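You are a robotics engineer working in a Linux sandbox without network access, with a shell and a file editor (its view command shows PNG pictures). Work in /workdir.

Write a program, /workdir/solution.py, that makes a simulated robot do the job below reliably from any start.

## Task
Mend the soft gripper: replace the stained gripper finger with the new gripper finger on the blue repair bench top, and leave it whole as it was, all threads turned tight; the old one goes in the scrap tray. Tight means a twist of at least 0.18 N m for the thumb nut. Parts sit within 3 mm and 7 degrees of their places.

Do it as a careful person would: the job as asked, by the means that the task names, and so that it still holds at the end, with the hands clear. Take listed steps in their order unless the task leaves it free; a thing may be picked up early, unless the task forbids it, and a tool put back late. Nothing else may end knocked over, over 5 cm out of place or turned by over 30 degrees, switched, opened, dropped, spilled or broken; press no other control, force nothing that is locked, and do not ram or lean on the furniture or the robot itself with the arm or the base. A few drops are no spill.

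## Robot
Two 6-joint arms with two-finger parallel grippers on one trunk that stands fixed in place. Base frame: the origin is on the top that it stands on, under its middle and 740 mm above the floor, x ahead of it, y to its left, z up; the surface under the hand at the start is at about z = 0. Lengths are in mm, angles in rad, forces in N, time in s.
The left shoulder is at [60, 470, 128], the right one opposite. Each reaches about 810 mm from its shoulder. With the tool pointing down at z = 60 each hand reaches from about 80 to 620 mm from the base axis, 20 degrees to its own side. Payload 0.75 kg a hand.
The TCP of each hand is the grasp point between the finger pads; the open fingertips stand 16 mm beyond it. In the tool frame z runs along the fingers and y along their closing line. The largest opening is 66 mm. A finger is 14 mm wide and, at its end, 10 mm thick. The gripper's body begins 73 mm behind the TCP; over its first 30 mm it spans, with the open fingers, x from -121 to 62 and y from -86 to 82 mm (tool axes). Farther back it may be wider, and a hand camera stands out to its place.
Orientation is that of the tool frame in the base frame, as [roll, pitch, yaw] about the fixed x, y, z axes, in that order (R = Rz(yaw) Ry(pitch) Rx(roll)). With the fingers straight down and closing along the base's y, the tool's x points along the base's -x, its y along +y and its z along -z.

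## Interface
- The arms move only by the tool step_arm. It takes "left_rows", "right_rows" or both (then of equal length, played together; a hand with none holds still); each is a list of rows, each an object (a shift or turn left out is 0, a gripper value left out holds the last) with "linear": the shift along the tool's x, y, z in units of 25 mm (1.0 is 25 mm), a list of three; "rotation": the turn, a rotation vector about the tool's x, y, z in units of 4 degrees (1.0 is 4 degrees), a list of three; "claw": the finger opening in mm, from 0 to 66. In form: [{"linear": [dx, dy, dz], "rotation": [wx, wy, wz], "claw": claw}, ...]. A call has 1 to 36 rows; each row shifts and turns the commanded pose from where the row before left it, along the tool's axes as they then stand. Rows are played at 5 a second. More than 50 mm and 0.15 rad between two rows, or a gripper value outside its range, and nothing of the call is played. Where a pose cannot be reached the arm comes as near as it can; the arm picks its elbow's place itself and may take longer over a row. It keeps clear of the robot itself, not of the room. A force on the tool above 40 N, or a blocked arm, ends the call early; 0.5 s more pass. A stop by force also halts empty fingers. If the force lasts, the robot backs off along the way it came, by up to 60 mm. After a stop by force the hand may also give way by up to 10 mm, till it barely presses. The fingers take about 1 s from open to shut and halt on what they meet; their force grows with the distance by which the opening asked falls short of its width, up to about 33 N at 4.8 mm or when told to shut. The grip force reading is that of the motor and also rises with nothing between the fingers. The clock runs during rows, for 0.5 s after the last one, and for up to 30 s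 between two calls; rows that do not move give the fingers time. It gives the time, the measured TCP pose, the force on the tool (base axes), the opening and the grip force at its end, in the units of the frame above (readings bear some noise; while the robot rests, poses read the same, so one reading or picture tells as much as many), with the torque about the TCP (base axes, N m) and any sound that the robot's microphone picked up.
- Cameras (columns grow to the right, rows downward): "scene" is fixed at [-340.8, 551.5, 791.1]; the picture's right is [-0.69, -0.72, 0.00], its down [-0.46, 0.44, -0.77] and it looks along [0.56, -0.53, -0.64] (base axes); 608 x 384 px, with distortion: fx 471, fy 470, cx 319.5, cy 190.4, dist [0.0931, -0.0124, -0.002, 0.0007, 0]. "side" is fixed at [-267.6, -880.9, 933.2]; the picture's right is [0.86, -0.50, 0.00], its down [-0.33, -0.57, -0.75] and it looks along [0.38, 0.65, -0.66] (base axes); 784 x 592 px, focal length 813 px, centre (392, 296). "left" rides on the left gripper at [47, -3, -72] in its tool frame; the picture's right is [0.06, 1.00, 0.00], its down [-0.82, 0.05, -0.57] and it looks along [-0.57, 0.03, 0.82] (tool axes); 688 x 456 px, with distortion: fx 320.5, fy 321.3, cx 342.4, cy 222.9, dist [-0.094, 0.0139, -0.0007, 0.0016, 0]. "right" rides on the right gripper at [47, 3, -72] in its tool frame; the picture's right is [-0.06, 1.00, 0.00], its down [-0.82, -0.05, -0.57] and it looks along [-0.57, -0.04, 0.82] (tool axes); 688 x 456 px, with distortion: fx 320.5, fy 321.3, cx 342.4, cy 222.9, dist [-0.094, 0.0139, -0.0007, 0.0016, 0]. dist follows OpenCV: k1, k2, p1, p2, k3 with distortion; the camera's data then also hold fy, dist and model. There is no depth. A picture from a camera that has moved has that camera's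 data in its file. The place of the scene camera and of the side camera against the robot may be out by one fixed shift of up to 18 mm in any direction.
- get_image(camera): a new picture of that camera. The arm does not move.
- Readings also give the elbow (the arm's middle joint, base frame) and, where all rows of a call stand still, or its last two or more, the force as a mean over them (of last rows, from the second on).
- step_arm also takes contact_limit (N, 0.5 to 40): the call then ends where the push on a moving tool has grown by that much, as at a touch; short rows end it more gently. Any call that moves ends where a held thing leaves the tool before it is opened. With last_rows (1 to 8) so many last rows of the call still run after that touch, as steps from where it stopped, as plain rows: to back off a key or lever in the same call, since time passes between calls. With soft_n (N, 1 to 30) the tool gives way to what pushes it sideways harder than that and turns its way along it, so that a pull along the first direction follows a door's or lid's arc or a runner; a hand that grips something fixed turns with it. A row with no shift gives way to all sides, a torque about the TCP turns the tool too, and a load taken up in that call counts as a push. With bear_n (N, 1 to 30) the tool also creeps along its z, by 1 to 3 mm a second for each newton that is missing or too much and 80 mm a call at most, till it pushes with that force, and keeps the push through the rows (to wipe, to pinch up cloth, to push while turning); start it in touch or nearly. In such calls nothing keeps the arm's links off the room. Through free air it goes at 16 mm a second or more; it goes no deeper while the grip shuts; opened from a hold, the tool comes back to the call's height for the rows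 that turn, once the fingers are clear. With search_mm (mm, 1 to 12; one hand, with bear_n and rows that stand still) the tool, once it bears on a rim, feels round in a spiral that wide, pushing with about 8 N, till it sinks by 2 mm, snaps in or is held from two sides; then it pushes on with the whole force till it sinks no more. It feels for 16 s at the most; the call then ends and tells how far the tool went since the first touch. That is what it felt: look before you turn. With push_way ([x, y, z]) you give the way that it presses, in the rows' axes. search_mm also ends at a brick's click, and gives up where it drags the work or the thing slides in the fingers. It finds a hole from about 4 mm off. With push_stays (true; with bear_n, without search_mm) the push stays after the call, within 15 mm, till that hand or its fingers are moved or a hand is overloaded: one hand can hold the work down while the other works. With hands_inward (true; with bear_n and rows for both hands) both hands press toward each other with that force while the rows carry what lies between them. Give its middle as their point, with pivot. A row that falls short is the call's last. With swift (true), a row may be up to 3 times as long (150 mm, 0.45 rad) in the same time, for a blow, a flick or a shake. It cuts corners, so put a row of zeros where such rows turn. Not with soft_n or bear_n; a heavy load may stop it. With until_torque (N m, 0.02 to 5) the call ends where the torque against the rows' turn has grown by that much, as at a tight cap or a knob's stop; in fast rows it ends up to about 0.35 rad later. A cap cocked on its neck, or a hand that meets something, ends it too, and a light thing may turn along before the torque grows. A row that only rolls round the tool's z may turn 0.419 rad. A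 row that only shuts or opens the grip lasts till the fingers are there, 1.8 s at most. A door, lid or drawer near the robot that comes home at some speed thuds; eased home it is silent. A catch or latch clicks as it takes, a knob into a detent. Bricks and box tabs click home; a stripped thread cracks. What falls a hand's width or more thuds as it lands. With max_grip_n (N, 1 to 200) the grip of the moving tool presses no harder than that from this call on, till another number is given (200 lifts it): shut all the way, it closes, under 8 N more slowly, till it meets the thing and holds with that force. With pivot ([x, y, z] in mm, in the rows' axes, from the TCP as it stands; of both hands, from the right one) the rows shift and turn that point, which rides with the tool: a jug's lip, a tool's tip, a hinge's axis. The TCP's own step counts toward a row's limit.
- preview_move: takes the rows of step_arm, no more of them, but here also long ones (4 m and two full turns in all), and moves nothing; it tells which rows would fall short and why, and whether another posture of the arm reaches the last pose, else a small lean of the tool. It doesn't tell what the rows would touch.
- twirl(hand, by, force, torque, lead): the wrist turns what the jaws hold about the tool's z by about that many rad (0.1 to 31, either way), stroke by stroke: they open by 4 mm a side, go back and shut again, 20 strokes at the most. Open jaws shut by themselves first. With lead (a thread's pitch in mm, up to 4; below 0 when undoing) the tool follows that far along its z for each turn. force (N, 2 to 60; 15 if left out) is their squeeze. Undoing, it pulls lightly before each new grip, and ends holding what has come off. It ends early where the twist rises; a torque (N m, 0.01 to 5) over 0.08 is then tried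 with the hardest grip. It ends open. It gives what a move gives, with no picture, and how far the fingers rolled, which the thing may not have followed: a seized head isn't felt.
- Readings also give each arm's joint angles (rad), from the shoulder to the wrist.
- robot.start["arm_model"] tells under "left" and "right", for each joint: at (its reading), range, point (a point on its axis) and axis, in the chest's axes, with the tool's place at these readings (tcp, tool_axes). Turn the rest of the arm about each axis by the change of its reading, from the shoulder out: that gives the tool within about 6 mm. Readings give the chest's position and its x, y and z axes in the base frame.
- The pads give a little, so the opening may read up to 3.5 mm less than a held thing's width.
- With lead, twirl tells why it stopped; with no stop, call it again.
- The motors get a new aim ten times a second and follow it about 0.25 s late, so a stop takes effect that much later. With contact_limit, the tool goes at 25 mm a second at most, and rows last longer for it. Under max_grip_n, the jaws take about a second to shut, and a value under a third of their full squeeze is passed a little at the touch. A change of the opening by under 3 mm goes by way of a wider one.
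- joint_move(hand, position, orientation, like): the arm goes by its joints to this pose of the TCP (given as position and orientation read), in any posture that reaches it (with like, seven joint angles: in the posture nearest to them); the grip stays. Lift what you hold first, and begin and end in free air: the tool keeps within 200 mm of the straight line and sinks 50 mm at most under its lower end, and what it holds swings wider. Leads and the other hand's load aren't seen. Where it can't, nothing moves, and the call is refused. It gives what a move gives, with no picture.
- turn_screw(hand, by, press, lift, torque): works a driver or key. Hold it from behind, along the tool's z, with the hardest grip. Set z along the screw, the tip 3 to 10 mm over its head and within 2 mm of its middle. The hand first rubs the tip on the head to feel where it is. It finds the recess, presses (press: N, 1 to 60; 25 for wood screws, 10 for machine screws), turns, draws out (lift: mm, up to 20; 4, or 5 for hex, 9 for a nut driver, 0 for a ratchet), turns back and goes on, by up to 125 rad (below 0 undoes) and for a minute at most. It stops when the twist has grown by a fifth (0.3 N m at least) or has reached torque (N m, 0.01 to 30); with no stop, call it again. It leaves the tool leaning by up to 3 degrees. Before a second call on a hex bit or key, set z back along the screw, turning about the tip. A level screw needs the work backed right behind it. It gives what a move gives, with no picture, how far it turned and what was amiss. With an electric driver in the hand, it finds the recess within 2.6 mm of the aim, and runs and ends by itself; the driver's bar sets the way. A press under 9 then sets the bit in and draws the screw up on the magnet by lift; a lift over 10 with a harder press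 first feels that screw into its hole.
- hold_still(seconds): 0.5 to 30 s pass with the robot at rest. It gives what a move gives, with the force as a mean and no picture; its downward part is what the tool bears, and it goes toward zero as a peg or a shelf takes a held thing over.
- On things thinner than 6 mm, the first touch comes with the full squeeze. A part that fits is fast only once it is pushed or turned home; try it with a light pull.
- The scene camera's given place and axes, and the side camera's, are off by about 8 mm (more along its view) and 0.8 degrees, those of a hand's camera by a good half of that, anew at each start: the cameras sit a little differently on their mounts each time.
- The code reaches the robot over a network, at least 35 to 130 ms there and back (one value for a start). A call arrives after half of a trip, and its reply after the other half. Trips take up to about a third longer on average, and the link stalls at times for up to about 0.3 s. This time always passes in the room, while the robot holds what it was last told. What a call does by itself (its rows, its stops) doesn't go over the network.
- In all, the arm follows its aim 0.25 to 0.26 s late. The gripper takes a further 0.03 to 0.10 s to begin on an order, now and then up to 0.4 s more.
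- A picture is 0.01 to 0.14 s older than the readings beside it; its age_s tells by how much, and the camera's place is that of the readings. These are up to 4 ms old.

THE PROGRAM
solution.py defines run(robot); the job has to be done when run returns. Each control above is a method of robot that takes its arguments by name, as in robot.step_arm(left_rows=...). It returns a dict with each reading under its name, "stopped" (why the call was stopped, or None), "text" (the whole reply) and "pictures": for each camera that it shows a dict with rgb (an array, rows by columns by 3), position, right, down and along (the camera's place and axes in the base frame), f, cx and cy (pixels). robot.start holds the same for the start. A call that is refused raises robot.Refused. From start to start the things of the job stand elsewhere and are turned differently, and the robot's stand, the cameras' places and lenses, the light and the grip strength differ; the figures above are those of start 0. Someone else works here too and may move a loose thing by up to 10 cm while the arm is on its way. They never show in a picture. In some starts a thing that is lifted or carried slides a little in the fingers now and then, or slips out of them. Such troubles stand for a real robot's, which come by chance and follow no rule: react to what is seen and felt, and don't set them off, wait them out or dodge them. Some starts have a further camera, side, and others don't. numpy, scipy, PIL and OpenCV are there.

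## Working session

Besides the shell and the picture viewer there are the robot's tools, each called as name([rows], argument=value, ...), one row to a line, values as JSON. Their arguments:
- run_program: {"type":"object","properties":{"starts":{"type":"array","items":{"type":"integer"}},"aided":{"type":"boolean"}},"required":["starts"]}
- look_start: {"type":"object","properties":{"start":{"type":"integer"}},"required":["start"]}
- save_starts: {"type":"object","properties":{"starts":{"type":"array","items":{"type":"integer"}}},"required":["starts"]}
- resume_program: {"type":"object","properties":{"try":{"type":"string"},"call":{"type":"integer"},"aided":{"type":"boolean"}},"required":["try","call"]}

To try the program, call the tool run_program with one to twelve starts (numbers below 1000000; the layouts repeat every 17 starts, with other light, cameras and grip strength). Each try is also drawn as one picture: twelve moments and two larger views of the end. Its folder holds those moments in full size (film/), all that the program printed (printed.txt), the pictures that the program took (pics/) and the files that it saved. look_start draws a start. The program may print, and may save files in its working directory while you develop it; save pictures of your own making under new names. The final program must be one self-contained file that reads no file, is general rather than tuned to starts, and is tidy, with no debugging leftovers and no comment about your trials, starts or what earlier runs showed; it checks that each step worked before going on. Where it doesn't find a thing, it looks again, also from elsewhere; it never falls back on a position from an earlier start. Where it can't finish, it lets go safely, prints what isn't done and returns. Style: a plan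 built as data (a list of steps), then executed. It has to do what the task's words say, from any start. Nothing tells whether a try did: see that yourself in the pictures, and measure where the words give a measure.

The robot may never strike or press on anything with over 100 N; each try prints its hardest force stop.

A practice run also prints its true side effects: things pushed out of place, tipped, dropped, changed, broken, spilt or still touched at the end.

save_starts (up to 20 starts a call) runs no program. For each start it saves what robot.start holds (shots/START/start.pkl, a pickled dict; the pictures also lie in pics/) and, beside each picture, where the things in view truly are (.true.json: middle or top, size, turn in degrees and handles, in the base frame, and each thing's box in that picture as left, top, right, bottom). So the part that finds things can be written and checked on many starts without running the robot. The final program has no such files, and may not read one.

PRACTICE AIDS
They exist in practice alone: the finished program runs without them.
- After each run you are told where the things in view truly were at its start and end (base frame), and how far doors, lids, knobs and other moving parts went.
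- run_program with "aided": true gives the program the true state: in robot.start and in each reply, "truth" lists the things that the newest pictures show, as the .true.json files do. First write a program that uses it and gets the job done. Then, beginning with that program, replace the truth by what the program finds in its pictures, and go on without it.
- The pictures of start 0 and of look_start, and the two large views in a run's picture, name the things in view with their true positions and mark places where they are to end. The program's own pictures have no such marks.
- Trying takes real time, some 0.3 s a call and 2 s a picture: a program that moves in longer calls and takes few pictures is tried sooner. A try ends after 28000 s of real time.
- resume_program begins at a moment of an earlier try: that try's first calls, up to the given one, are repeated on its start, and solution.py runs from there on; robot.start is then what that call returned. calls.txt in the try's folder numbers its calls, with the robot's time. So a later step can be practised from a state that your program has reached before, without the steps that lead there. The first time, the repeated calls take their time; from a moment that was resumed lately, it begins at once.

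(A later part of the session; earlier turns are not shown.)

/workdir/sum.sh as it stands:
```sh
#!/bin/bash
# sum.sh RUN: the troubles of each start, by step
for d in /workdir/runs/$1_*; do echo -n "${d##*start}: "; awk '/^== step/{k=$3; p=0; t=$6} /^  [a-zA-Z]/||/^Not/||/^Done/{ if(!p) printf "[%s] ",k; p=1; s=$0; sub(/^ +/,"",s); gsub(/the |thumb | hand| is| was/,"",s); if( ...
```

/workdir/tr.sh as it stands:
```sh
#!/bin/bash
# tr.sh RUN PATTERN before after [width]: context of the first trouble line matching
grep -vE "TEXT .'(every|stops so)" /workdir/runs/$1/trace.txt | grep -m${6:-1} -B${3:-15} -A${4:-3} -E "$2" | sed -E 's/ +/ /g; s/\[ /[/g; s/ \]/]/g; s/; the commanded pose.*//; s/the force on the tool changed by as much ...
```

View /workdir/runs/030_start137/film.png

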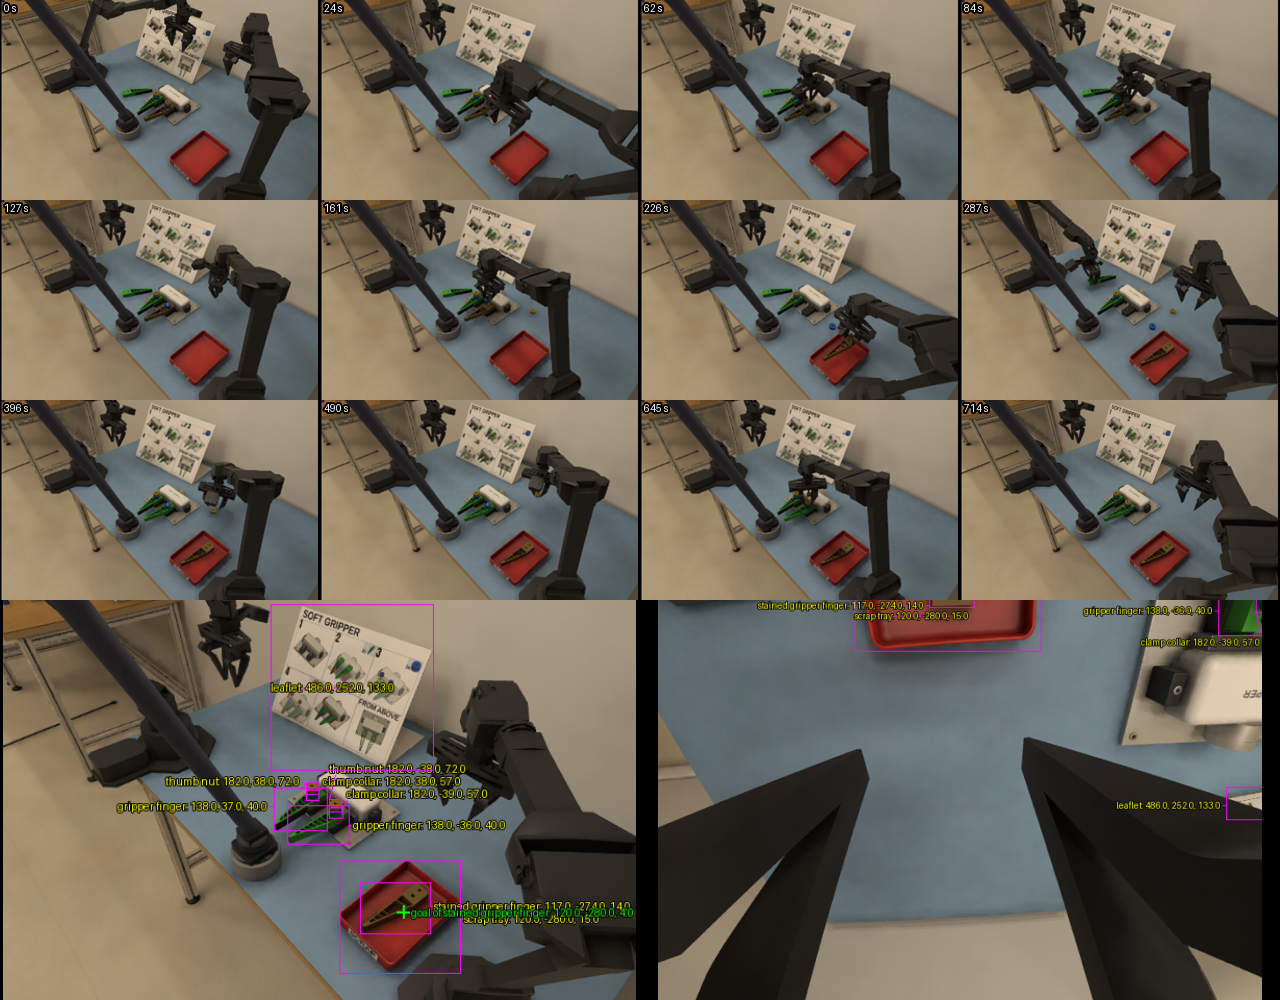

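```bash
cd /workdir && ./tr.sh 030_start137 "stopped on its way" 16 14 190; echo ----; ./tr.sh 030_start145 "stopped on its way" 16 22 190
```

```text
 223 381s jaws 45.39725884698282 [296.5 -171.4 221.6] F[-0.6 0.5 -1.7] Tz0.03 w45.2/0
 225 390s shift r [353.2 -173.2 130.] gap [1. -0.3 -0.1] [0.1 -0.1 0.3] F[0. 0.4 1.1] Tz-0.03 w45.2/0
 226 392s shift r [353.2 -173.2 65.8] gap [1.3 0.1 -1.1] [-0. -0. -0.1] F[-0.3 0.3 1.7] Tz-0.02 w45.2/0
 227 392s locate thumb nut 0.76/68 0.73/69 0.46/104 0.64/67 0.36/112 0.37/108 0.44/74 0.48/82 0.44/106 [349.5 -170.6 6.7] 0.0 tilt 1.7 
 228 392s grasp [349.5 -170.6 18.7] yaw -156 lean 0 open 45 room 22.9
 229 395s shift r [349.5 -170.6 50.7] gap [-2.9 1.7 -1.3] [-0.4 0.2 0.1] F[0.9 -0.1 1.1] Tz0.02 w45.2/0
 230 396s shift r [349.5 -170.6 50.7] gap [1.5 0.6 2.4] [0.6 -0.1 0.1] F[-2. -2.2 0.2] Tz0.03 w45.2/0
 231 397s shift r [349.5 -170.6 35.7] gap [-0.7 -3.3 -3.3] [-0.4 0.2 0.1] F[0.3 0.7 1.7] Tz0.03 w45.2/0
 232 398s shift r [349.5 -170.6 35.7] gap [-0.9 1. -0.] [-0. -0.1 0.1] F[1.2 1.2 1.9] Tz-0.01 w45.2/0
 233 400s lower r [349.5 -170.6 18.7] gap [0.2 2. -0.2] [-0.2 -0. -0.2] F[1.6 1.4 2.] Tz-0.04 w45.2/0
 234 402s jaws 0 [348.8 -172.8 17.] F[-0.6 -0.7 4.4] Tz-0.02 w24.1/33
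 235 403s shift r [348.8 -172.8 38.3] gap [0.1 0.7 4.6] [0.7 -0.5 0.1] F[0.6 -0.3 -3.6] Tz0.02 w24.1/33
 236 403s locate thumb nut 0.77/48 [350.5 -172.6 23.8] 0.2 tilt 0.4 hold [1.9 -0.1 -2.1] [-1. 0.3] 
 STOP 237 stopped in row 7 (right hand): the held thing left the tool
 238 406s settle [350.7 -170.7 108.6] F[-0.7 -1.3 -0.9] Tz0.02 w0.2/20
 238 406s shift r [348.7 -173.5 109.9] gap [-2. -2.8 1.3] [-0. 0.1 0.3] F[-0.7 -1.3 -0.9] Tz0.02 w0.2/20
 the right hand was stopped on its way
 the thumb nut is no longer in the jaws
 239 408s jaws 12.2 [350.8 -170.6 108.8] F[-1.8 -0.3 -0.9] Tz0.00 w11.9/0
 240 409s shift r [350.8 -170.6 130.] gap [-0.9 -1.2 1.2] [0.2 -0.1 0.1] F[-0.3 -0.1 -2.9] Tz-0.01 w11.9/0
 241 411s jaws 66.0 [351.7 -169.2 130.4] F[1.2 1.4 -0.5] Tz-0.01 w65.5/0
 243 421s shift r [289.7 -172.1 220.] gap [0.8 -0.7 1.] [0.4 -0. -0.6] F[0.2 -0.1 -1.9] Tz0.02 w65.5/0
 244 421s locate thumb nut 0.56/70 0.59/114 0.79/95 0.62/87 0.49/113 0.54/91 0.54/71 0.61/109 [340.5 -163.9 4.7] -128.1 tilt 87.7 
 245 421s grasp [338.1 -162. 11.9] yaw 142 lean 0 open 45 room 16.2
 246 423s jaws 45.399994828309204 [289. -171.2 219.7] F[0.3 -0.7 -2.] Tz0.00 w45.5/0
 247 430s shift r [338.1 -162. 130.] gap [0.1 -1. -3.] [-0.2 0.5 0.5] F[0.7 2. 2.1] Tz-0.01 w45.5/0
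 248 431s shift r [338.1 -162. 66.9] gap [-0.1 0.1 0.5] [0.1 0.2 -0.1] F[-0.1 1.4 1.1] Tz0.00 w45.5/0
 249 431s locate thumb nut 0.62/113 0.46/69 0.66/111 0.56/82 0.51/94 0.51/110 0.52/103 0.53/83 0.51/111 [336.4 -160.2 10.2] -129.1 tilt 90.4 
 250 431s grasp [334.1 -158.3 17.5] yaw 141 lean 0 open 45 room 14.5
 251 434s shift r [334.1 -158.3 49.5] gap [-0.9 1.5 0.2] [-0.2 0. 0.2] F[0.6 0.5 2.1] Tz0.02 w45.5/0
 252 435s shift r [334.1 -158.3 34.5] gap [0.7 -0. 0.6] [0.2 -0.4 0.] F[-0.3 -0.1 1.1] Tz-0.01 w45.5/0
----
 50 103s roll -320 {} [189.5 20.9 87.3] twist 159 F[-1.9 -0.9 -1.1] Tz-0.03 w25.1/32
 52 105s settle [189.5 20.9 87.3] F[-1. 0.6 0.6] Tz0.04 w25.1/33
 52 105s bear -4 7 {} [189.5 20.9 87.3] F[-1. 0.6 0.6] Tz0.04 w25.1/33
 53 107s jaws 38 [189.6 21. 87.5] F[-0.2 -0.8 -0.2] Tz0.03 w38.0/0
 54 110s roll 319 {} [189.8 21.8 87.9] twist -160 F[-0.3 -0.1 -0.8] Tz0.01 w38.0/0
 55 112s jaws 0 [189.8 21.9 88.] F[0. 3.2 0.1] Tz-0.02 w24.3/33
 56 116s roll -320 {} [190. 21.4 89.] twist 159 F[0. 0. -1.] Tz0.01 w24.5/33
 58 118s settle [189.7 19.9 100.2] F[0. 1. -0.5] Tz0.00 w24.5/32
 58 118s bear -4 7 {} [189.7 19.9 100.2] F[0. 1. -0.5] Tz0.00 w24.5/32
 59 119s shift r [189.7 19.9 112.1] gap [-0.8 -0.6 1.5] [0.3 0.1 0.2] F[0.4 1.9 -1.8] Tz-0.01 w24.5/34 load@stud[-0.1 -1.2 90.6]
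 60 119s locate thumb nut 0.79/51 [190.2 19.9 99.9] -125.4 tilt 1.5 hold [-0.4 0.1 -1.3] [0.2 0.5] 
== step 6 call 60 t=119 set the thumb nut aside
 STOP 62 stopped in row 21 (right hand): the held thing left the tool
 TEXT ['heard: thud']
 63 126s settle [318.7 -81.9 118.4] F[1.3 2.4 -1.2] Tz-0.02 w0.0/26
 63 126s shift r [346.9 -104.6 110.9] gap [28.2 -22.8 -7.4] [-0.9 -1.7 -21.6] F[1.3 2.4 -1.2] Tz-0.02 w0.0/26
 the right hand was stopped on its way
 the thumb nut is no longer in the jaws
 64 127s jaws 12.0 [319.2 -81.3 120.] F[3.6 5.5 0.1] Tz0.00 w12.0/0
 65 128s shift r [319.2 -81.3 130.] gap [-0.2 0.3 -2.9] [-0.5 0.3 0.] F[1. 0.8 -1.6] Tz-0.03 w12.0/0
 66 129s jaws 66.0 [319.3 -81.1 134.] F[0.3 1.6 -2.5] Tz0.02 w65.8/0
 67 136s shift r [194.6 -30.7 220.] gap [-3.2 -2.2 -4.1] [-0.3 0.7 0.1] F[-0.6 -0.3 -0.7] Tz0.00 w65.8/0
 68 136s locate thumb nut 0.84/72 0.71/72 0.61/109 0.68/110 0.82/73 0.63/111 0.65/80 0.85/108 [290.2 -122.3 2.7] 70.0 tilt 179.1 
 69 138s shift r [230.2 -122.3 220.] gap [0.7 0.1 -11.2] [-0.9 0.2 0.2] F[2.6 4. 1.4] Tz-0.01 w65.8/0
 70 138s locate thumb nut 0.88/107 0.85/71 0.75/120 0.68/73 0.60/114 0.58/115 0.70/76 0.88/107 0.70/84 [291.8 -122.9 1.6] -150.0 tilt 179.3 
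== step 7 call 70 t=138 set the collar aside
 71 140s jaws 48 [229.6 -122.6 231.2] F[0.2 2.7 1.4] Tz0.03 w48.1/0
 72 142s shift r [190.5 21.3 130.] gap [-0.9 1.9 3.1] [-0.2 0.1 0.1] F[-0.6 -5.4 -2.5] Tz0.00 w48.1/0
 73 142s sight True 0.78/393 [-0.9 2.6 0.9] [21.1 5.7 0.1]
 73 142s locate collar 0.72/70 [190. 21.3 59.1] 0.6 tilt 0.4 
 74 145s shift r [190.5 21.3 102.] gap [-0.3 -0.8 -2.] [-0.3 0.1 -0.] F[0.4 0.8 1.5] Tz-0.03 w48.1/0
 75 147s shift r [190.5 21.3 87.] gap [-0. 0.2 0.8] [-0.2 0.1 -0.2] F[-0.2 1.2 1.8] Tz-0.05 w48.1/0
 76 148s lower r [190.5 21.3 70.] gap [0.3 0. -0.6] [0.3 -0.1 0.1] F[0.5 0.5 1.2] Tz0.00 w48.1/0
 77 150s jaws 0 [190.2 21.2 70.4] F[1.2 1.5 5.2] Tz-0.02 w26.8/33
 78 152s shift r [190.2 21.2 112.5] gap [-0.2 0.1 7.6] [0.7 -0.1 -0.1] F[-0.5 -0.6 -2.6] Tz0.00 w26.8/33 load@stud[0.2 -0.5 84.5]
 79 153s shift r [190.2 21.2 112.5] gap [0. -0.9 -2.] [-0.1 0.1 -0.1] F[1.1 2.6 -1.9] Tz0.03 w26.8/33 load@stud[-0. 0.8 94.1]
 80 153s locate collar 0.77/57 [189.7 22.1 101.4] 0.5 tilt 0.8 hold [0.7 -0. 0.1] [0.8 -0.1] 
 82 156s shift r [347.9 -159.6 112.2] gap [0.8 -1.3 -6.] [-1. -0.6 0.] F[3.3 3.6 0.4] Tz0.01 w26.8/33
 83 159s shift r [347.9 -159.6 42.1] gap [-0.3 0.5 -2.6] [-0. 0.1 0.2] F[0.9 0.2 1.5] Tz-0.02 w26.8/33
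```

run_program(starts=[148,149,150,151,152,153,154,155,156,157,158,159])

```text
start 148: the program ran to its end; ended at 619 s after 381 calls; force stops 0; side effects: none; picture: runs/031_start148/film.png
truly, at the start (base frame, mm): gripper finger middle [139.0, 37.0, 40.0], turned 90.0 degrees; gripper finger middle [86.0, 289.0, 10.0], turned -26.0 degrees; clamp collar middle [182.0, 38.0, 57.0], turned -90.0 degrees; clamp collar middle [182.0, -38.0, 57.0], turned -90.0 degrees; thumb nut middle [182.0, 38.0, 72.0], turned -90.0 degrees; thumb nut middle [182.0, -38.0, 72.0], turned -90.0 degrees; stained gripper finger middle [138.0, -37.0, 40.0], turned -90.0 degrees; grip scrap top [120.0, -280.0, 4.0], turned -90.0 degrees; leaflet middle [469.0, 223.0, 133.0], turned -99.0 degrees; scrap tray middle [120.0, -280.0, 15.0], turned -90.0 degrees
truly, at the end (base frame, mm): gripper finger middle [139.0, 37.0, 40.0], turned 90.0 degrees; gripper finger middle [139.0, -36.0, 40.0], turned -91.0 degrees; clamp collar middle [182.0, 38.0, 57.0], turned -90.0 degrees; clamp collar middle [181.0, -38.0, 57.0], turned -164.0 degrees; thumb nut middle [182.0, 38.0, 72.0], turned -113.0 degrees; thumb nut middle [182.0, -38.0, 72.0], turned -147.0 degrees; stained gripper finger middle [117.0, -280.0, 14.0], turned -88.0 degrees; grip scrap top [120.0, -280.0, 4.0], turned -90.0 degrees; scrap tray middle [120.0, -280.0, 15.0], turned -90.0 degrees; leaflet middle [469.0, 223.0, 133.0], turned -99.0 degrees
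Done: the new finger is fitted, both thumb nuts are tight, and the stained finger lies in the scrap tray.

start 149: the program ran to its end; ended at 578 s after 334 calls; force stops 0; side effects: none; picture: runs/031_start149/film.png
truly, at the start (base frame, mm): gripper finger middle [139.0, 37.0, 40.0], turned 90.0 degrees; gripper finger middle [159.0, 137.0, 10.0], turned 114.0 degrees; clamp collar middle [182.0, 38.0, 57.0], turned -90.0 degrees; clamp collar middle [182.0, -38.0, 57.0], turned -90.0 degrees; thumb nut middle [182.0, 38.0, 72.0], turned -90.0 degrees; thumb nut middle [182.0, -38.0, 72.0], turned -90.0 degrees; stained gripper finger middle [138.0, -37.0, 40.0], turned -90.0 degrees; grip scrap top [120.0, -280.0, 4.0], turned -90.0 degrees; leaflet middle [389.0, 341.0, 133.0], turned -87.0 degrees; scrap tray middle [120.0, -280.0, 15.0], turned -90.0 degrees
truly, at the end (base frame, mm): gripper finger middle [139.0, 37.0, 40.0], turned 90.0 degrees; gripper finger middle [139.0, -36.0, 40.0], turned -91.0 degrees; clamp collar middle [182.0, 38.0, 57.0], turned -90.0 degrees; clamp collar middle [182.0, -38.0, 57.0], turned -120.0 degrees; thumb nut middle [182.0, 38.0, 72.0], turned -113.0 degrees; thumb nut middle [182.0, -38.0, 72.0], turned -142.0 degrees; stained gripper finger middle [117.0, -279.0, 14.0], turned -90.0 degrees; grip scrap top [120.0, -280.0, 4.0], turned -90.0 degrees; leaflet middle [389.0, 341.0, 133.0], turned -87.0 degrees; scrap tray middle [120.0, -280.0, 15.0], turned -90.0 degrees
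Done: the new finger is fitted, both thumb nuts are tight, and the stained finger lies in the scrap tray.

start 150: the program ran to its end; ended at 554 s after 339 calls; force stops 0; side effects: none; picture: runs/031_start150/film.png
truly, at the start (base frame, mm): gripper finger middle [138.0, 37.0, 40.0], turned 90.0 degrees; gripper finger middle [44.0, 289.0, 10.0], turned -108.0 degrees; clamp collar middle [182.0, 38.0, 57.0], turned -90.0 degrees; clamp collar middle [182.0, -38.0, 57.0], turned -90.0 degrees; thumb nut middle [182.0, 38.0, 72.0], turned -90.0 degrees; thumb nut middle [182.0, -38.0, 72.0], turned -90.0 degrees; stained gripper finger middle [138.0, -37.0, 40.0], turned -90.0 degrees; grip scrap top [120.0, -280.0, 4.0], turned -90.0 degrees; leaflet middle [505.0, 279.0, 133.0], turned -89.0 degrees; scrap tray middle [120.0, -280.0, 15.0], turned -90.0 degrees
truly, at the end (base frame, mm): gripper finger middle [139.0, 37.0, 40.0], turned 90.0 degrees; gripper finger middle [139.0, -38.0, 40.0], turned -90.0 degrees; clamp collar middle [182.0, 38.0, 57.0], turned -90.0 degrees; clamp collar middle [182.0, -39.0, 57.0], turned -119.0 degrees; thumb nut middle [182.0, 38.0, 72.0], turned -112.0 degrees; thumb nut middle [182.0, -38.0, 72.0], turned -160.0 degrees; stained gripper finger middle [111.0, -279.0, 14.0], turned -89.0 degrees; grip scrap top [120.0, -280.0, 4.0], turned -90.0 degrees; scrap tray middle [120.0, -280.0, 15.0], turned -90.0 degrees; leaflet middle [505.0, 279.0, 133.0], turned -89.0 degrees
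Done: the new finger is fitted, both thumb nuts are tight, and the stained finger lies in the scrap tray.

start 151: the program ran to its end; ended at 787 s after 454 calls; force stops 0; side effects: none; picture: runs/031_start151/film.png
truly, at the start (base frame, mm): gripper finger middle [139.0, 87.0, 40.0], turned 90.0 degrees; gripper finger middle [309.0, 183.0, 10.0], turned 97.0 degrees; clamp collar middle [182.0, 88.0, 57.0], turned -90.0 degrees; clamp collar middle [182.0, 12.0, 57.0], turned -90.0 degrees; thumb nut middle [182.0, 88.0, 72.0], turned -90.0 degrees; thumb nut middle [182.0, 12.0, 72.0], turned -90.0 degrees; stained gripper finger middle [139.0, 13.0, 40.0], turned -90.0 degrees; grip scrap top [120.0, -230.0, 4.0], turned -90.0 degrees; scrap tray middle [120.0, -230.0, 15.0], turned -90.0 degrees; leaflet middle [519.0, 359.0, 133.0], turned -91.0 degrees
truly, at the end (base frame, mm): gripper finger middle [139.0, 87.0, 40.0], turned 90.0 degrees; gripper finger middle [139.0, 13.0, 40.0], turned -90.0 degrees; clamp collar middle [182.0, 88.0, 57.0], turned -90.0 degrees; clamp collar middle [182.0, 11.0, 57.0], turned -106.0 degrees; thumb nut middle [182.0, 88.0, 72.0], turned -112.0 degrees; thumb nut middle [182.0, 12.0, 72.0], turned 47.0 degrees; stained gripper finger middle [132.0, -226.0, 14.0], turned 89.0 degrees; grip scrap top [120.0, -230.0, 4.0], turned -90.0 degrees; scrap tray middle [120.0, -230.0, 15.0], turned -90.0 degrees; leaflet middle [519.0, 359.0, 133.0], turned -91.0 degrees
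Done: the new finger is fitted, both thumb nuts are tight, and the stained finger lies in the scrap tray.

start 152: the program ran to its end; ended at 569 s after 343 calls; force stops 0; side effects: none; picture: runs/031_start152/film.png
truly, at the start (base frame, mm): gripper finger middle [139.0, 37.0, 40.0], turned 90.0 degrees; gripper finger middle [138.0, 168.0, 10.0], turned 113.0 degrees; clamp collar middle [182.0, 38.0, 57.0], turned -90.0 degrees; clamp collar middle [182.0, -38.0, 57.0], turned -90.0 degrees; thumb nut middle [182.0, 38.0, 72.0], turned -90.0 degrees; thumb nut middle [182.0, -38.0, 72.0], turned -90.0 degrees; stained gripper finger middle [138.0, -37.0, 40.0], turned -90.0 degrees; grip scrap top [120.0, -280.0, 4.0], turned -90.0 degrees; leaflet middle [475.0, 210.0, 133.0], turned -80.0 degrees; scrap tray middle [120.0, -280.0, 15.0], turned -90.0 degrees
truly, at the end (base frame, mm): gripper finger middle [139.0, 37.0, 40.0], turned 90.0 degrees; gripper finger middle [138.0, -36.0, 40.0], turned -91.0 degrees; clamp collar middle [182.0, 38.0, 57.0], turned -90.0 degrees; clamp collar middle [182.0, -39.0, 57.0], turned -121.0 degrees; thumb nut middle [182.0, 38.0, 72.0], turned -112.0 degrees; thumb nut middle [182.0, -38.0, 72.0], turned -144.0 degrees; stained gripper finger middle [114.0, -281.0, 14.0], turned -89.0 degrees; grip scrap top [120.0, -280.0, 4.0], turned -90.0 degrees; scrap tray middle [120.0, -280.0, 15.0], turned -90.0 degrees; leaflet middle [475.0, 210.0, 133.0], turned -80.0 degrees
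Done: the new finger is fitted, both thumb nuts are tight, and the stained finger lies in the scrap tray.

start 153: the program ran to its end; ended at 631 s after 377 calls; force stops 0; side effects: none; picture: runs/031_start153/film.png
truly, at the start (base frame, mm): gripper finger middle [139.0, 37.0, 40.0], turned 90.0 degrees; gripper finger middle [216.0, 254.0, 10.0], turned 141.0 degrees; clamp collar middle [182.0, 38.0, 57.0], turned -90.0 degrees; clamp collar middle [182.0, -38.0, 57.0], turned -90.0 degrees; thumb nut middle [182.0, 38.0, 72.0], turned -90.0 degrees; thumb nut middle [182.0, -38.0, 72.0], turned -90.0 degrees; stained gripper finger middle [138.0, -37.0, 40.0], turned -90.0 degrees; grip scrap top [120.0, -280.0, 4.0], turned -90.0 degrees; leaflet middle [486.0, 320.0, 133.0], turned -84.0 degrees; scrap tray middle [120.0, -280.0, 15.0], turned -90.0 degrees
truly, at the end (base frame, mm): gripper finger middle [139.0, 37.0, 40.0], turned 90.0 degrees; gripper finger middle [138.0, -36.0, 40.0], turned -91.0 degrees; clamp collar middle [182.0, 38.0, 57.0], turned -90.0 degrees; clamp collar middle [182.0, -39.0, 57.0], turned -180.0 degrees; thumb nut middle [182.0, 38.0, 72.0], turned -113.0 degrees; thumb nut middle [182.0, -38.0, 72.0], turned -160.0 degrees; stained gripper finger middle [124.0, -279.0, 14.0], turned -91.0 degrees; grip scrap top [120.0, -280.0, 4.0], turned -90.0 degrees; scrap tray middle [120.0, -280.0, 15.0], turned -90.0 degrees; leaflet middle [486.0, 320.0, 133.0], turned -84.0 degrees
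Done: the new finger is fitted, both thumb nuts are tight, and the stained finger lies in the scrap tray.

start 154: the program ran to its end; ended at 648 s after 395 calls; force stops 0; side effects: none; picture: runs/031_start154/film.png
truly, at the start (base frame, mm): gripper finger middle [139.0, 37.0, 40.0], turned 90.0 degrees; gripper finger middle [171.0, 170.0, 10.0], turned 66.0 degrees; clamp collar middle [182.0, 38.0, 57.0], turned -90.0 degrees; clamp collar middle [182.0, -38.0, 57.0], turned -90.0 degrees; thumb nut middle [182.0, 38.0, 72.0], turned -90.0 degrees; thumb nut middle [182.0, -38.0, 72.0], turned -90.0 degrees; stained gripper finger middle [138.0, -37.0, 40.0], turned -90.0 degrees; grip scrap top [120.0, -280.0, 4.0], turned -90.0 degrees; leaflet middle [486.0, 252.0, 133.0], turned -83.0 degrees; scrap tray middle [120.0, -280.0, 15.0], turned -90.0 degrees
truly, at the end (base frame, mm): gripper finger middle [139.0, 37.0, 40.0], turned 90.0 degrees; gripper finger middle [139.0, -36.0, 40.0], turned -91.0 degrees; clamp collar middle [182.0, 38.0, 57.0], turned -90.0 degrees; clamp collar middle [182.0, -39.0, 57.0], turned 179.0 degrees; thumb nut middle [182.0, 38.0, 72.0], turned -111.0 degrees; thumb nut middle [182.0, -38.0, 72.0], turned -141.0 degrees; stained gripper finger middle [126.0, -281.0, 14.0], turned -91.0 degrees; grip scrap top [120.0, -280.0, 4.0], turned -90.0 degrees; scrap tray middle [120.0, -280.0, 15.0], turned -90.0 degrees; leaflet middle [486.0, 252.0, 133.0], turned -83.0 degrees
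Done: the new finger is fitted, both thumb nuts are tight, and the stained finger lies in the scrap tray.

start 155: the program ran to its end; ended at 722 s after 407 calls; force stops 0; side effects: none; picture: runs/031_start155/film.png
truly, at the start (base frame, mm): gripper finger middle [139.0, 37.0, 40.0], turned 90.0 degrees; gripper finger middle [291.0, 162.0, 10.0], turned 77.0 degrees; clamp collar middle [182.0, 38.0, 57.0], turned -90.0 degrees; clamp collar middle [182.0, -38.0, 57.0], turned -90.0 degrees; thumb nut middle [182.0, 38.0, 72.0], turned -90.0 degrees; thumb nut middle [182.0, -38.0, 72.0], turned -90.0 degrees; stained gripper finger middle [138.0, -37.0, 40.0], turned -90.0 degrees; grip scrap top [120.0, -280.0, 4.0], turned -90.0 degrees; scrap tray middle [120.0, -280.0, 15.0], turned -90.0 degrees; leaflet middle [485.0, 359.0, 133.0], turned -91.0 degrees
truly, at the end (base frame, mm): gripper finger middle [139.0, 37.0, 40.0], turned 90.0 degrees; gripper finger middle [139.0, -38.0, 40.0], turned -90.0 degrees; clamp collar middle [182.0, 38.0, 57.0], turned -90.0 degrees; clamp collar middle [183.0, -38.0, 57.0], turned -165.0 degrees; thumb nut middle [182.0, 38.0, 72.0], turned -114.0 degrees; thumb nut middle [182.0, -38.0, 72.0], turned -164.0 degrees; stained gripper finger middle [113.0, -279.0, 14.0], turned -88.0 degrees; grip scrap top [120.0, -280.0, 4.0], turned -90.0 degrees; scrap tray middle [120.0, -280.0, 15.0], turned -90.0 degrees; leaflet middle [485.0, 359.0, 133.0], turned -91.0 degrees
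Done: the new finger is fitted, both thumb nuts are tight, and the stained finger lies in the scrap tray.

start 156: the program ran to its end; ended at 601 s after 354 calls; force stops 0; side effects: none; picture: runs/031_start156/film.png
truly, at the start (base frame, mm): gripper finger middle [138.0, 37.0, 40.0], turned 90.0 degrees; gripper finger middle [46.0, 310.0, 10.0], turned 121.0 degrees; clamp collar middle [182.0, 38.0, 57.0], turned -90.0 degrees; clamp collar middle [182.0, -38.0, 57.0], turned -90.0 degrees; thumb nut middle [182.0, 38.0, 72.0], turned -90.0 degrees; thumb nut middle [182.0, -38.0, 72.0], turned -90.0 degrees; stained gripper finger middle [138.0, -37.0, 40.0], turned -90.0 degrees; grip scrap top [120.0, -280.0, 4.0], turned -90.0 degrees; leaflet middle [423.0, 210.0, 133.0], turned -89.0 degrees; scrap tray middle [120.0, -280.0, 15.0], turned -90.0 degrees
truly, at the end (base frame, mm): gripper finger middle [139.0, 37.0, 40.0], turned 90.0 degrees; gripper finger middle [138.0, -37.0, 40.0], turned -90.0 degrees; clamp collar middle [182.0, 38.0, 57.0], turned -90.0 degrees; clamp collar middle [182.0, -39.0, 57.0], turned 167.0 degrees; thumb nut middle [182.0, 38.0, 72.0], turned -113.0 degrees; thumb nut middle [182.0, -38.0, 72.0], turned -141.0 degrees; stained gripper finger middle [125.0, -282.0, 14.0], turned -90.0 degrees; grip scrap top [120.0, -280.0, 4.0], turned -90.0 degrees; scrap tray middle [120.0, -280.0, 15.0], turned -90.0 degrees; leaflet middle [423.0, 210.0, 133.0], turned -89.0 degrees
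Done: the new finger is fitted, both thumb nuts are tight, and the stained finger lies in the scrap tray.

start 157: the program ran to its end; ended at 595 s after 362 calls; force stops 0; side effects: none; picture: runs/031_start157/film.png
truly, at the start (base frame, mm): gripper finger middle [139.0, 37.0, 40.0], turned 90.0 degrees; gripper finger middle [101.0, 242.0, 10.0], turned 129.0 degrees; clamp collar middle [182.0, 38.0, 57.0], turned -90.0 degrees; clamp collar middle [182.0, -38.0, 57.0], turned -90.0 degrees; thumb nut middle [182.0, 38.0, 72.0], turned -90.0 degrees; thumb nut middle [182.0, -38.0, 72.0], turned -90.0 degrees; stained gripper finger middle [138.0, -37.0, 40.0], turned -90.0 degrees; grip scrap top [120.0, -280.0, 4.0], turned -90.0 degrees; scrap tray middle [120.0, -280.0, 15.0], turned -90.0 degrees; leaflet middle [410.0, 310.0, 133.0], turned -86.0 degrees
truly, at the end (base frame, mm): gripper finger middle [139.0, 37.0, 40.0], turned 90.0 degrees; gripper finger middle [139.0, -37.0, 40.0], turned -90.0 degrees; clamp collar middle [182.0, 38.0, 57.0], turned -90.0 degrees; clamp collar middle [182.0, -38.0, 57.0], turned -172.0 degrees; thumb nut middle [182.0, 38.0, 72.0], turned -112.0 degrees; thumb nut middle [182.0, -38.0, 72.0], turned 24.0 degrees; stained gripper finger middle [127.0, -280.0, 14.0], turned -90.0 degrees; grip scrap top [120.0, -280.0, 4.0], turned -90.0 degrees; scrap tray middle [120.0, -280.0, 15.0], turned -90.0 degrees; leaflet middle [410.0, 310.0, 133.0], turned -86.0 degrees
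Done: the new finger is fitted, both thumb nuts are tight, and the stained finger lies in the scrap tray.

start 158: the program ran to its end; ended at 605 s after 357 calls; force stops 0; side effects: none; picture: runs/031_start158/film.png
truly, at the start (base frame, mm): gripper finger middle [139.0, 37.0, 40.0], turned 90.0 degrees; gripper finger middle [203.0, 308.0, 10.0], turned -109.0 degrees; clamp collar middle [182.0, 38.0, 57.0], turned -90.0 degrees; clamp collar middle [182.0, -38.0, 57.0], turned -90.0 degrees; thumb nut middle [182.0, 38.0, 72.0], turned -90.0 degrees; thumb nut middle [182.0, -38.0, 72.0], turned -90.0 degrees; stained gripper finger middle [138.0, -37.0, 40.0], turned -90.0 degrees; grip scrap top [120.0, -280.0, 4.0], turned -90.0 degrees; scrap tray middle [120.0, -280.0, 15.0], turned -90.0 degrees; leaflet middle [456.0, 346.0, 133.0], turned -102.0 degrees
truly, at the end (base frame, mm): gripper finger middle [139.0, 37.0, 40.0], turned 90.0 degrees; gripper finger middle [139.0, -37.0, 40.0], turned -90.0 degrees; clamp collar middle [182.0, 38.0, 57.0], turned -90.0 degrees; clamp collar middle [182.0, -38.0, 57.0], turned -120.0 degrees; thumb nut middle [182.0, 38.0, 72.0], turned -111.0 degrees; thumb nut middle [182.0, -38.0, 72.0], turned -149.0 degrees; stained gripper finger middle [110.0, -282.0, 14.0], turned -88.0 degrees; grip scrap top [120.0, -280.0, 4.0], turned -90.0 degrees; scrap tray middle [120.0, -280.0, 15.0], turned -90.0 degrees; leaflet middle [456.0, 346.0, 133.0], turned -102.0 degrees
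Done: the new finger is fitted, both thumb nuts are tight, and the stained finger lies in the scrap tray.

start 159: the program ran to its end; ended at 642 s after 390 calls; force stops 0; side effects: none; picture: runs/031_start159/film.png
truly, at the start (base frame, mm): gripper finger middle [139.0, 37.0, 40.0], turned 90.0 degrees; gripper finger middle [61.0, 305.0, 10.0], turned 79.0 degrees; clamp collar middle [182.0, 38.0, 57.0], turned -90.0 degrees; clamp collar middle [182.0, -38.0, 57.0], turned -90.0 degrees; thumb nut middle [182.0, 38.0, 72.0], turned -90.0 degrees; thumb nut middle [182.0, -38.0, 72.0], turned -90.0 degrees; stained gripper finger middle [138.0, -37.0, 40.0], turned -90.0 degrees; grip scrap top [120.0, -280.0, 4.0], turned -90.0 degrees; leaflet middle [451.0, 326.0, 133.0], turned -102.0 degrees; scrap tray middle [120.0, -280.0, 15.0], turned -90.0 degrees
truly, at the end (base frame, mm): gripper finger middle [139.0, 37.0, 40.0], turned 90.0 degrees; gripper finger middle [139.0, -38.0, 40.0], turned -89.0 degrees; clamp collar middle [182.0, 38.0, 57.0], turned -90.0 degrees; clamp collar middle [182.0, -39.0, 57.0], turned 179.0 degrees; thumb nut middle [182.0, 38.0, 72.0], turned -113.0 degrees; thumb nut middle [182.0, -38.0, 72.0], turned -138.0 degrees; stained gripper finger middle [118.0, -281.0, 14.0], turned -90.0 degrees; grip scrap top [120.0, -280.0, 4.0], turned -90.0 degrees; scrap tray middle [120.0, -280.0, 15.0], turned -90.0 degrees; leaflet middle [451.0, 326.0, 133.0], turned -102.0 degrees
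Done: the new finger is fitted, both thumb nuts are tight, and the stained finger lies in the scrap tray.
```

```bash
cd /workdir && ./sum.sh 031; for d in runs/03[01]*; do awk '/^== step/{k=$3} / torque /{if($3=="torque") t[k]=$4} END{printf "%s/%s ",t[14],t[15]}' $d/trace.txt; done; echo; cat runs/031_start159/printed.txt | tail -5; grep -c "" runs/031_start159/calls.txt
```

```text
148: [6] right stopped on its way; [12] collar has slid in jaws; [17] Done: new finger fitted, both ; t=615
149: [17] Done: new finger fitted, both ; t=574
150: [17] Done: new finger fitted, both ; t=549
151: [8] right stopped on its way; [11] it not clear how new finger li; [13] jaws missed nut; [17] Done: new finger fitted, both ; t=783
152: [17] Done: new finger fitted, both ; t=565
153: [17] Done: new finger fitted, both ; t=628
154: [11] new finger has slid in jaws; jaws missed new finger; [17] Done: new finger fitted, both ; t=645
155: [11] left stopped on its way; [12] collar has slid in jaws; [17] Done: new finger fitted, both ; t=718
156: [17] Done: new finger fitted, both ; t=598
157: [11] new finger has slipped out; [17] Done: new finger fitted, both ; t=591
158: [17] Done: new finger fitted, both ; t=600
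159: [12] collar does not go home; [17] Done: new finger fitted, both ; t=638
0.35/0.345 0.345/0.31 0.353/0.308 0.358/0.315 0.36/0.29 0.383/0.338 0.365/0.29 0.348/0.322 0.408/0.305 0.348/0.29 0.382/0.308 0.363/0.302 0.385/0.305 0.353/0.3 0.36/0.305 0.385/0.32 0.418/0.293 0.392/0.308 0.378/0.3 0.348/0.312 0.348/0.335 0.415/0.305 0.365/0.3 0.355/0.315 
Done: the new finger is fitted, both thumb nuts are tight, and the stained finger lies in the scrap tray.
390
```

```bash
cd /workdir && ./tr.sh 031_start151 "not clear how" 30 22 170 | grep -v TEXT; echo ----; ./tr.sh 031_start159 "does not go home" 26 26 170
```

```text
 150 262s sight True 0.88/190 [-0. 2.3 -4.1] [0.2 -18.6 0.]
 150 262s locate new finger 0.94/215 0.80/215 0.80/215 0.86/215 0.86/215 0.67/216 0.67/216 0.59/216 0.59/216 0.82/49 [303.1 156. 8.3] -175.6 tilt 2.4 
 151 262s grasp [331.8 153.5 18.8] yaw -176 lean 2 open 40 room 7.1
 152 265s jaws 39.742857142853126 [245.4 143.8 224.1] F[-1.6 2.8 -1.7] Tz0.00 w40.1/0
 154 274s shift l [331.1 155.7 130.] gap [-1. 1.4 -2.4] [0.3 0. -0.3] F[0.8 -0.3 1.2] Tz0.03 w40.1/0
 155 276s shift l [331.1 155.7 73.7] gap [-0.8 1.3 -0.7] [0.2 -0.1 0.1] F[0.7 0. 1.1] Tz0.03 w40.1/0
 156 276s sight True 0.78/284 [-0. 2.1 -3.3] [0.7 -23.3 -0.4]
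 156 276s locate new finger 0.87/186 0.83/237 0.83/237 0.83/237 0.87/186 0.63/238 0.60/237 0.74/238 0.64/238 0.25/8 [302.1 155.4 10.1] -175.6 tilt 5.6 
 157 276s grasp [290.2 156. 24.9] yaw -176 lean 6 open 50 room 3.5
 158 279s jaws 50.142857142843496 [332.9 150.5 72.9] F[0.1 -0.4 1.7] Tz0.00 w49.8/0
 159 281s shift l [332.9 150.5 130.] gap [-0.6 -0.8 4.7] [-0.8 -0.4 -0.1] F[-0.3 -1. -2.2] Tz-0.02 w49.8/0
 160 282s shift l [289. 161.2 130.] gap [-0.6 0.2 -3.3] [0.4 0.6 0.2] F[2.8 -3.2 0.5] Tz-0.04 w49.8/0
 161 284s shift l [289. 161.2 79.6] gap [0.5 1.2 -1.8] [0.5 -0. -0.4] F[-0.6 -0.4 1.8] Tz-0.01 w49.8/0
 162 284s sight True 0.83/282 [0.2 1.9 -3.3] [1.3 -22. 0.2]
 162 284s locate new finger 0.90/170 0.89/170 0.52/111 0.36/208 0.36/201 0.54/217 0.37/209 0.44/199 0.89/170 0.00/0 [301.4 156.5 10.9] -175.3 tilt 1.8 
 163 284s grasp [329.9 153.7 21.8] yaw -175 lean 2 open 40 room 6.0
 164 287s jaws 39.74285714281554 [289.8 162. 81.4] F[1.2 -0.2 1.4] Tz0.00 w40.2/0
 165 289s shift l [289.8 162. 130.] gap [0.2 -0.1 3.6] [-0.7 -0.5 0.2] F[0.5 -0.4 -3.2] Tz0.02 w40.2/0
 166 290s shift l [328.1 153.7 130.] gap [1.1 0.7 -1.3] [0.6 0.2 -0.1] F[-2.2 3. -0.6] Tz0.06 w40.2/0
 167 292s shift l [328.1 153.7 76.8] gap [-2.1 1.4 -2.3] [-0.1 0.3 0.1] F[1. -0.4 1.4] Tz-0.01 w40.2/0
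 168 292s sight True 0.76/257 [0.1 2. -3.4] [0.1 -23.2 0.3]
 168 292s locate new finger 0.87/189 0.87/189 0.87/189 0.87/189 0.87/189 0.56/202 0.56/202 0.45/201 0.47/201 0.00/0 [301.7 155.8 10.4] -175.5 tilt 2.8 
 169 292s grasp [289.9 155.6 25.1] yaw -176 lean 3 open 50 room 2.4
 170 296s jaws 50.142857142486534 [328.6 151.5 77.6] F[-0.1 1.1 1.1] Tz0.04 w50.0/0
 171 297s shift l [328.6 151.5 130.] gap [0.2 -1.3 4.1] [-0.6 -0.3 -0.1] F[-0.3 -0.2 -2.] Tz-0.03 w50.0/0
 172 298s shift l [288.6 158. 130.] gap [-1.1 1.6 -2.5] [0.2 0.2 0.] F[3.2 -3.7 0.6] Tz-0.02 w50.0/0
 173 300s shift l [288.6 158. 80.] gap [-0. 1.4 -2.1] [0.4 0.2 0.] F[0.7 -0.7 1.7] Tz-0.02 w50.0/0
 174 300s sight True 0.84/279 [0.5 2.4 -3.3] [2.9 -23.5 -0.7]
 174 300s locate new finger 0.87/153 0.86/156 0.40/118 0.47/217 0.47/217 0.47/213 0.43/217 0.57/216 0.53/216 0.00/0 [301.5 155.9 8.7] -175.6 tilt 0.7 
 175 300s grasp [330.2 152.9 18.8] yaw -176 lean 1 open 40 room 5.6
 it is not clear how the new finger lies
 176 304s shift l [290.2 158. 130.] gap [1.3 -1.1 4.6] [-0.4 -0.4 -0.] F[-0.1 -1.6 -2.6] Tz-0.03 w50.0/0
 177 306s jaws 66.0 [288.8 158.8 126.3] F[0.2 -0.2 -2.4] Tz-0.02 w65.8/0
 179 314s shift l [241.5 155.9 220.] gap [-1.9 0.9 -1.7] [0.3 0.3 -0.2] F[0.4 -1.2 -0.9] Tz0.02 w65.8/0
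 180 314s sight True 0.86/175 [0.3 2.4 -4.] [1.4 -20.2 0.6]
 180 314s locate new finger 0.93/182 0.92/182 0.92/182 0.93/182 0.78/182 0.53/182 0.48/181 0.55/216 0.55/216 0.76/38 [302.9 156.8 8.7] -175.4 tilt 1.7 
 181 314s grasp [331.6 153.6 18.7] yaw -175 lean 2 open 40 room 6.4
 182 317s jaws 39.74285714238758 [241.1 157.6 224.1] F[0.1 0.7 -2.] Tz-0.01 w39.7/0
 184 326s shift l [331.5 152. 130.] gap [0.8 2.7 -2.] [0. -0.3 0.1] F[0.1 0.4 1.3] Tz0.03 w39.7/0
 185 328s shift l [331.5 152. 73.7] gap [0.4 -1.4 2.1] [-0.7 -0. 0.1] F[-0.3 -0.6 1.1] Tz0.05 w39.7/0
 186 328s sight True 0.80/227 [0.2 2.4 -3.3] [0.6 -24.6 -0.6]
 186 328s locate new finger 0.83/237 0.87/190 0.87/190 0.86/190 0.86/190 0.64/238 0.60/202 0.62/203 0.61/203 0.00/0 [302. 155.7 11.] -175.6 tilt 2.9 
 187 328s grasp [290. 155.5 25.6] yaw -176 lean 3 open 50 room 2.8
 188 331s jaws 50.14285713653696 [330.1 149.7 69.4] F[-0.7 -0.8 1.7] Tz0.03 w49.8/0
 189 333s shift l [330.1 149.7 130.] gap [-0.2 -0.5 5.] [-0.4 -0.2 0.1] F[0.7 0.2 -3.1] Tz-0.04 w49.8/0
 190 335s shift l [288.3 157.6 130.] gap [-1.2 1.5 -3.6] [0.4 0.2 -0.3] F[2.6 -3.2 0.2] Tz-0.01 w49.8/0
 191 336s shift l [288.3 157.6 80.6] gap [-0.1 0.6 -1.4] [0.4 0.1 -0.2] F[1.1 -1. 1.5] Tz0.02 w49.8/0
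 192 336s sight True 0.84/276 [0.5 2.4 -3.3] [2.5 -23. -0.5]
 192 336s locate new finger 0.86/155 0.86/155 0.40/118 0.45/217 0.42/216 0.38/195 0.43/216 0.56/216 0.48/190 0.00/0 [301.1 155.1 8.5] -175.4 tilt 4.9 
 193 336s grasp [329.6 153.1 19.5] yaw -175 lean 5 open 40 room 5.3
 194 339s jaws 39.74285712725063 [290.5 160. 81.2] F[0.5 0.3 0.6] Tz0.04 w40.1/0
 195 341s shift l [290.5 160. 130.] gap [0.6 -1.9 3.6] [-0.7 -0.2 0.4] F[0.1 0.4 -2.2] Tz-0.02 w40.1/0
 196 342s shift l [328.3 157.6 130.] gap [0.1 0.5 -1.] [0.3 -0.2 -0.2] F[-2.1 2. -0.5] Tz0.00 w40.1/0
----
 208 346s shift r [198.3 -163.8 72.] gap [-0.4 1.2 0.8] [0.1 0.2 0.3] F[-0.2 0. 2.5] Tz-0.01 w46.8/0
 209 346s locate collar 0.82/71 0.80/70 0.48/78 0.46/70 0.41/76 0.42/82 0.29/84 [198.9 -163. 7.4] -0.0 tilt 2.2 
 210 346s grasp [198.9 -163. 20.4] yaw -1 lean 0 open 47 room 15.1
 211 348s shift r [198.9 -163. 52.4] gap [0.7 -0.4 -0.4] [-0.3 -0.1 0.1] F[0. 0.7 0.8] Tz0.07 w46.8/0
 212 350s shift r [198.9 -163. 37.4] gap [-0. 0.6 0.] [-0. -0.1 -0.] F[0.4 1.2 1.7] Tz0.01 w46.8/0
 213 352s lower r [198.9 -163. 20.4] gap [-0.9 -0.3 0.2] [-0. 0. -0.] F[0.2 1. 1.] Tz0.00 w46.8/0
 214 353s jaws 0 [200. -163. 19.9] F[-2.1 -0.4 3.] Tz-0.01 w26.7/33
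 215 354s shift r [200. -163. 39.5] gap [-0.8 -1. 1.9] [0.5 -0.2 0.] F[0.5 0.8 -1.5] Tz0.01 w26.7/33
 216 354s locate collar 0.75/58 [199.9 -162.1 23.9] 0.0 tilt 1.2 hold [1.1 0. 0.8] [1. 0.3] 
 217 356s shift r [200.8 -162. 112.8] gap [0. -0.3 1.6] [-0.1 0. -0.1] F[1. 1. -1.5] Tz-0.03 w26.7/33
 218 358s shift r [178.3 -34.1 112.8] gap [-2.4 -0.2 2.2] [0.2 0.4 -0.] F[-1.5 -3.4 -0.5] Tz0.02 w26.7/33 load@stud[2.6 0.2 89.8]
 219 358s sight True 0.64/287 0.64/287 0.64/287 [-0.9 -0.6 2.2] [-3.5 5.3 -0.4]
 219 358s locate collar 0.76/57 [179.8 -33.8 96.3] 0.0 tilt 1.4 hold [0.8 0.2 1.3] [1.6 1.] 
 220 361s shift r [178.1 -34.2 99.3] gap [2.5 -1.1 -1.4] [-0.1 -0. -0.1] F[-0.2 2.8 0.3] Tz0.01 w26.7/33 load@stud[-2.6 1.1 79.4]
 221 362s shift r [178.1 -34.2 99.3] gap [-0.9 -0.7 0.2] [-0.3 0. -0.] F[-0.1 1. 0.9] Tz0.04 w26.7/33 load@stud[0.9 0.8 77.8]
 222 363s shift r [178.1 -34.2 99.3] gap [-0.1 1.9 -0.7] [0.5 -0.1 -0.] F[-0.7 -1.8 -1.5] Tz0.02 w26.7/33 load@stud[0.1 -2.1 78.7]
 223 364s shift r [178.1 -34.2 99.3] gap [-0.7 -0.3 -0.7] [-0.1 -0. -0.] F[0.3 -0.8 0.] Tz-0.01 w26.7/33 load@stud[0.7 0.3 78.7]
 STOP 224 stopped in row 6 (right hand): contact
 225 366s settle [178. -33.4 92.4] F[1. -3. -1.4] Tz0.05 w26.7/33 load@stud[-0. 1. 71.2]
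 225 366s lower r [178.1 -34.2 69.3] gap [0.1 -0.8 -23.2] [-0.5 0.2 0.1] F[1. -3. -1.4] Tz0.05 w26.7/33 load@stud[-0. 1. 71.2]
 STOP 226 stopped in row 5 (right hand): contact
 227 369s settle [178.3 -31.8 93.4] F[-0.4 -2.3 -1.4] Tz0.02 w26.7/33 load@stud[0.2 2.8 72.1]
 227 369s lower r [178.1 -34.2 69.3] gap [-0.2 -2.4 -24.1] [-0.9 0.2 0.1] F[-0.4 -2.3 -1.4] Tz0.02 w26.7/33 load@stud[0.2 2.8 72.1]
 TEXT ['the right tool went since the first touch: [1.1, 3.4, 0.1]']
 229 388s settle [180.7 -24.7 92.6] F[-0.3 -1.4 3.5] Tz0.05 w26.7/32 load@stud[2.6 10.4 71.3]
 229 388s bear 6 3 {'search_mm': 3} [180.7 -24.7 92.6] F[-0.3 -1.4 3.5] Tz0.05 w26.7/32 load@stud[2.6 10.4 71.3]
 the collar does not go home
 230 389s shift r [180.7 -24.7 113.8] gap [-0.4 -2.4 2.7] [0.3 -0.1 0.3] F[-0.5 0.3 -2.] Tz-0.01 w26.7/33 load@stud[3. 12.7 89.9]
 231 389s locate collar 0.77/58 [180.6 -21.6 96.7] -0.9 tilt 2.0 hold [0.7 0.2 1.5] [2. 1.3] 
 232 390s shift r [178. -34.3 113.9] gap [0. -1.8 -1.1] [-0.5 0.3 -0.1] F[0.9 4.4 -0.3] Tz0.03 w26.7/32 load@stud[0. 2. 93.5]
 233 390s sight True 0.64/291 [-0.8 -0.6 2.3] [-3.4 5. -0.1]
 233 390s locate collar 0.80/57 [177.4 -31.9 101.] 0.1 tilt 0.9 hold [0.8 0.1 1.4] [2.1 1.1] 
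 234 393s shift r [178.1 -34.2 99.4] gap [1.3 1. -3.5] [-0.1 -0.1 -0.2] F[0.3 0.1 -0.3] Tz-0.03 w26.7/33 load@stud[-1.3 -1. 81.5]
 235 394s shift r [178.1 -34.2 99.4] gap [0.6 -0.2 -1.6] [-0.3 -0. 0.1] F[-0.1 -1.1 0.5] Tz0.00 w26.7/33 load@stud[-0.6 0.3 79.6]
 236 396s lower r [178.1 -34.2 69.4] gap [-0.7 0.1 -1.5] [0.1 -0. 0.2] F[0.1 0. 8.5] Tz-0.01 w26.7/33 load@stud[0.7 -0.1 49.5]
 237 397s settle [178.8 -34.3 70.8] F[0.2 -1.3 1.3] Tz0.00 w26.7/33 load@stud[0.7 -0.1 49.5]
 238 399s jaws 46.7 [178.9 -34.6 70.7] F[0.5 -1.2 0.3] Tz-0.05 w46.7/0
 239 400s shift r [178.9 -34.6 130.] gap [0.1 0.7 5.6] [1.2 -0.4 -0.1] F[0.4 0.7 -2.4] Tz-0.01 w46.7/0
 240 400s sight True 0.68/323 [-0.7 -0.6 2.2] [-3.6 5.1 -0.2]
 240 400s locate collar 0.63/71 [176.7 -34.5 59.4] -1.1 tilt 0.3 
== step 13 call 240 t=400 start the thumb nut on its thread
 241 403s shift r [272.7 -163.2 220.] gap [-0.3 -4. -0.3] [-0.6 -0.5 0.] F[1. 2.1 -1.] Tz-0.02 w46.7/0
 242 403s locate thumb nut 0.83/70 0.84/71 0.43/110 0.53/108 0.49/117 0.72/73 0.43/79 0.50/115 0.58/86 [333.9 -163.8 -0.2] -150.0 tilt 1.0 
 243 403s grasp [333.9 -163.8 11.8] yaw -154 lean 0 open 45 room 19.5
 244 405s jaws 45.34776710093735 [272.8 -159.6 222.2] F[1.5 3.2 0.8] Tz-0.01 w44.8/0
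 246 416s shift r [333.9 -163.8 130.] gap [-0.8 3.1 -0.2] [0. 0.2 0.5] F[-1.3 -2.2 0.8] Tz-0.01 w44.8/0
 247 417s shift r [333.9 -163.8 66.8] gap [-2.4 -0.7 -3.1] [-0.4 0.3 -0.3] F[-0.3 1.1 1.1] Tz0.03 w44.8/0
 248 417s locate thumb nut 0.82/69 0.85/69 0.62/69 0.43/106 0.36/110 0.43/74 0.32/111 0.37/84 0.33/112 [330.8 -162.7 6.1] 80.0 tilt 1.8 
 249 417s grasp [330.8 -162.7 18.1] yaw -153 lean 0 open 45 room 20.1
 250 420s shift r [330.8 -162.7 50.1] gap [2.5 1.2 0.7] [0. 0. -0.5] F[1.2 0.4 2.2] Tz0.00 w44.8/0
 251 421s shift r [330.8 -162.7 35.1] gap [-0. -0. 2.5] [0.4 -0.3 0.1] F[0.5 0.6 1.1] Tz-0.03 w44.8/0
 252 423s lower r [330.8 -162.7 18.1] gap [-0.3 0.2 -0.3] [-0.1 0.2 0.2] F[0.5 0.2 1.6] Tz-0.04 w44.8/0
 253 424s jaws 0 [330.9 -162.9 18.1] F[1.1 1.3 6.] Tz-0.02 w24.0/33
```

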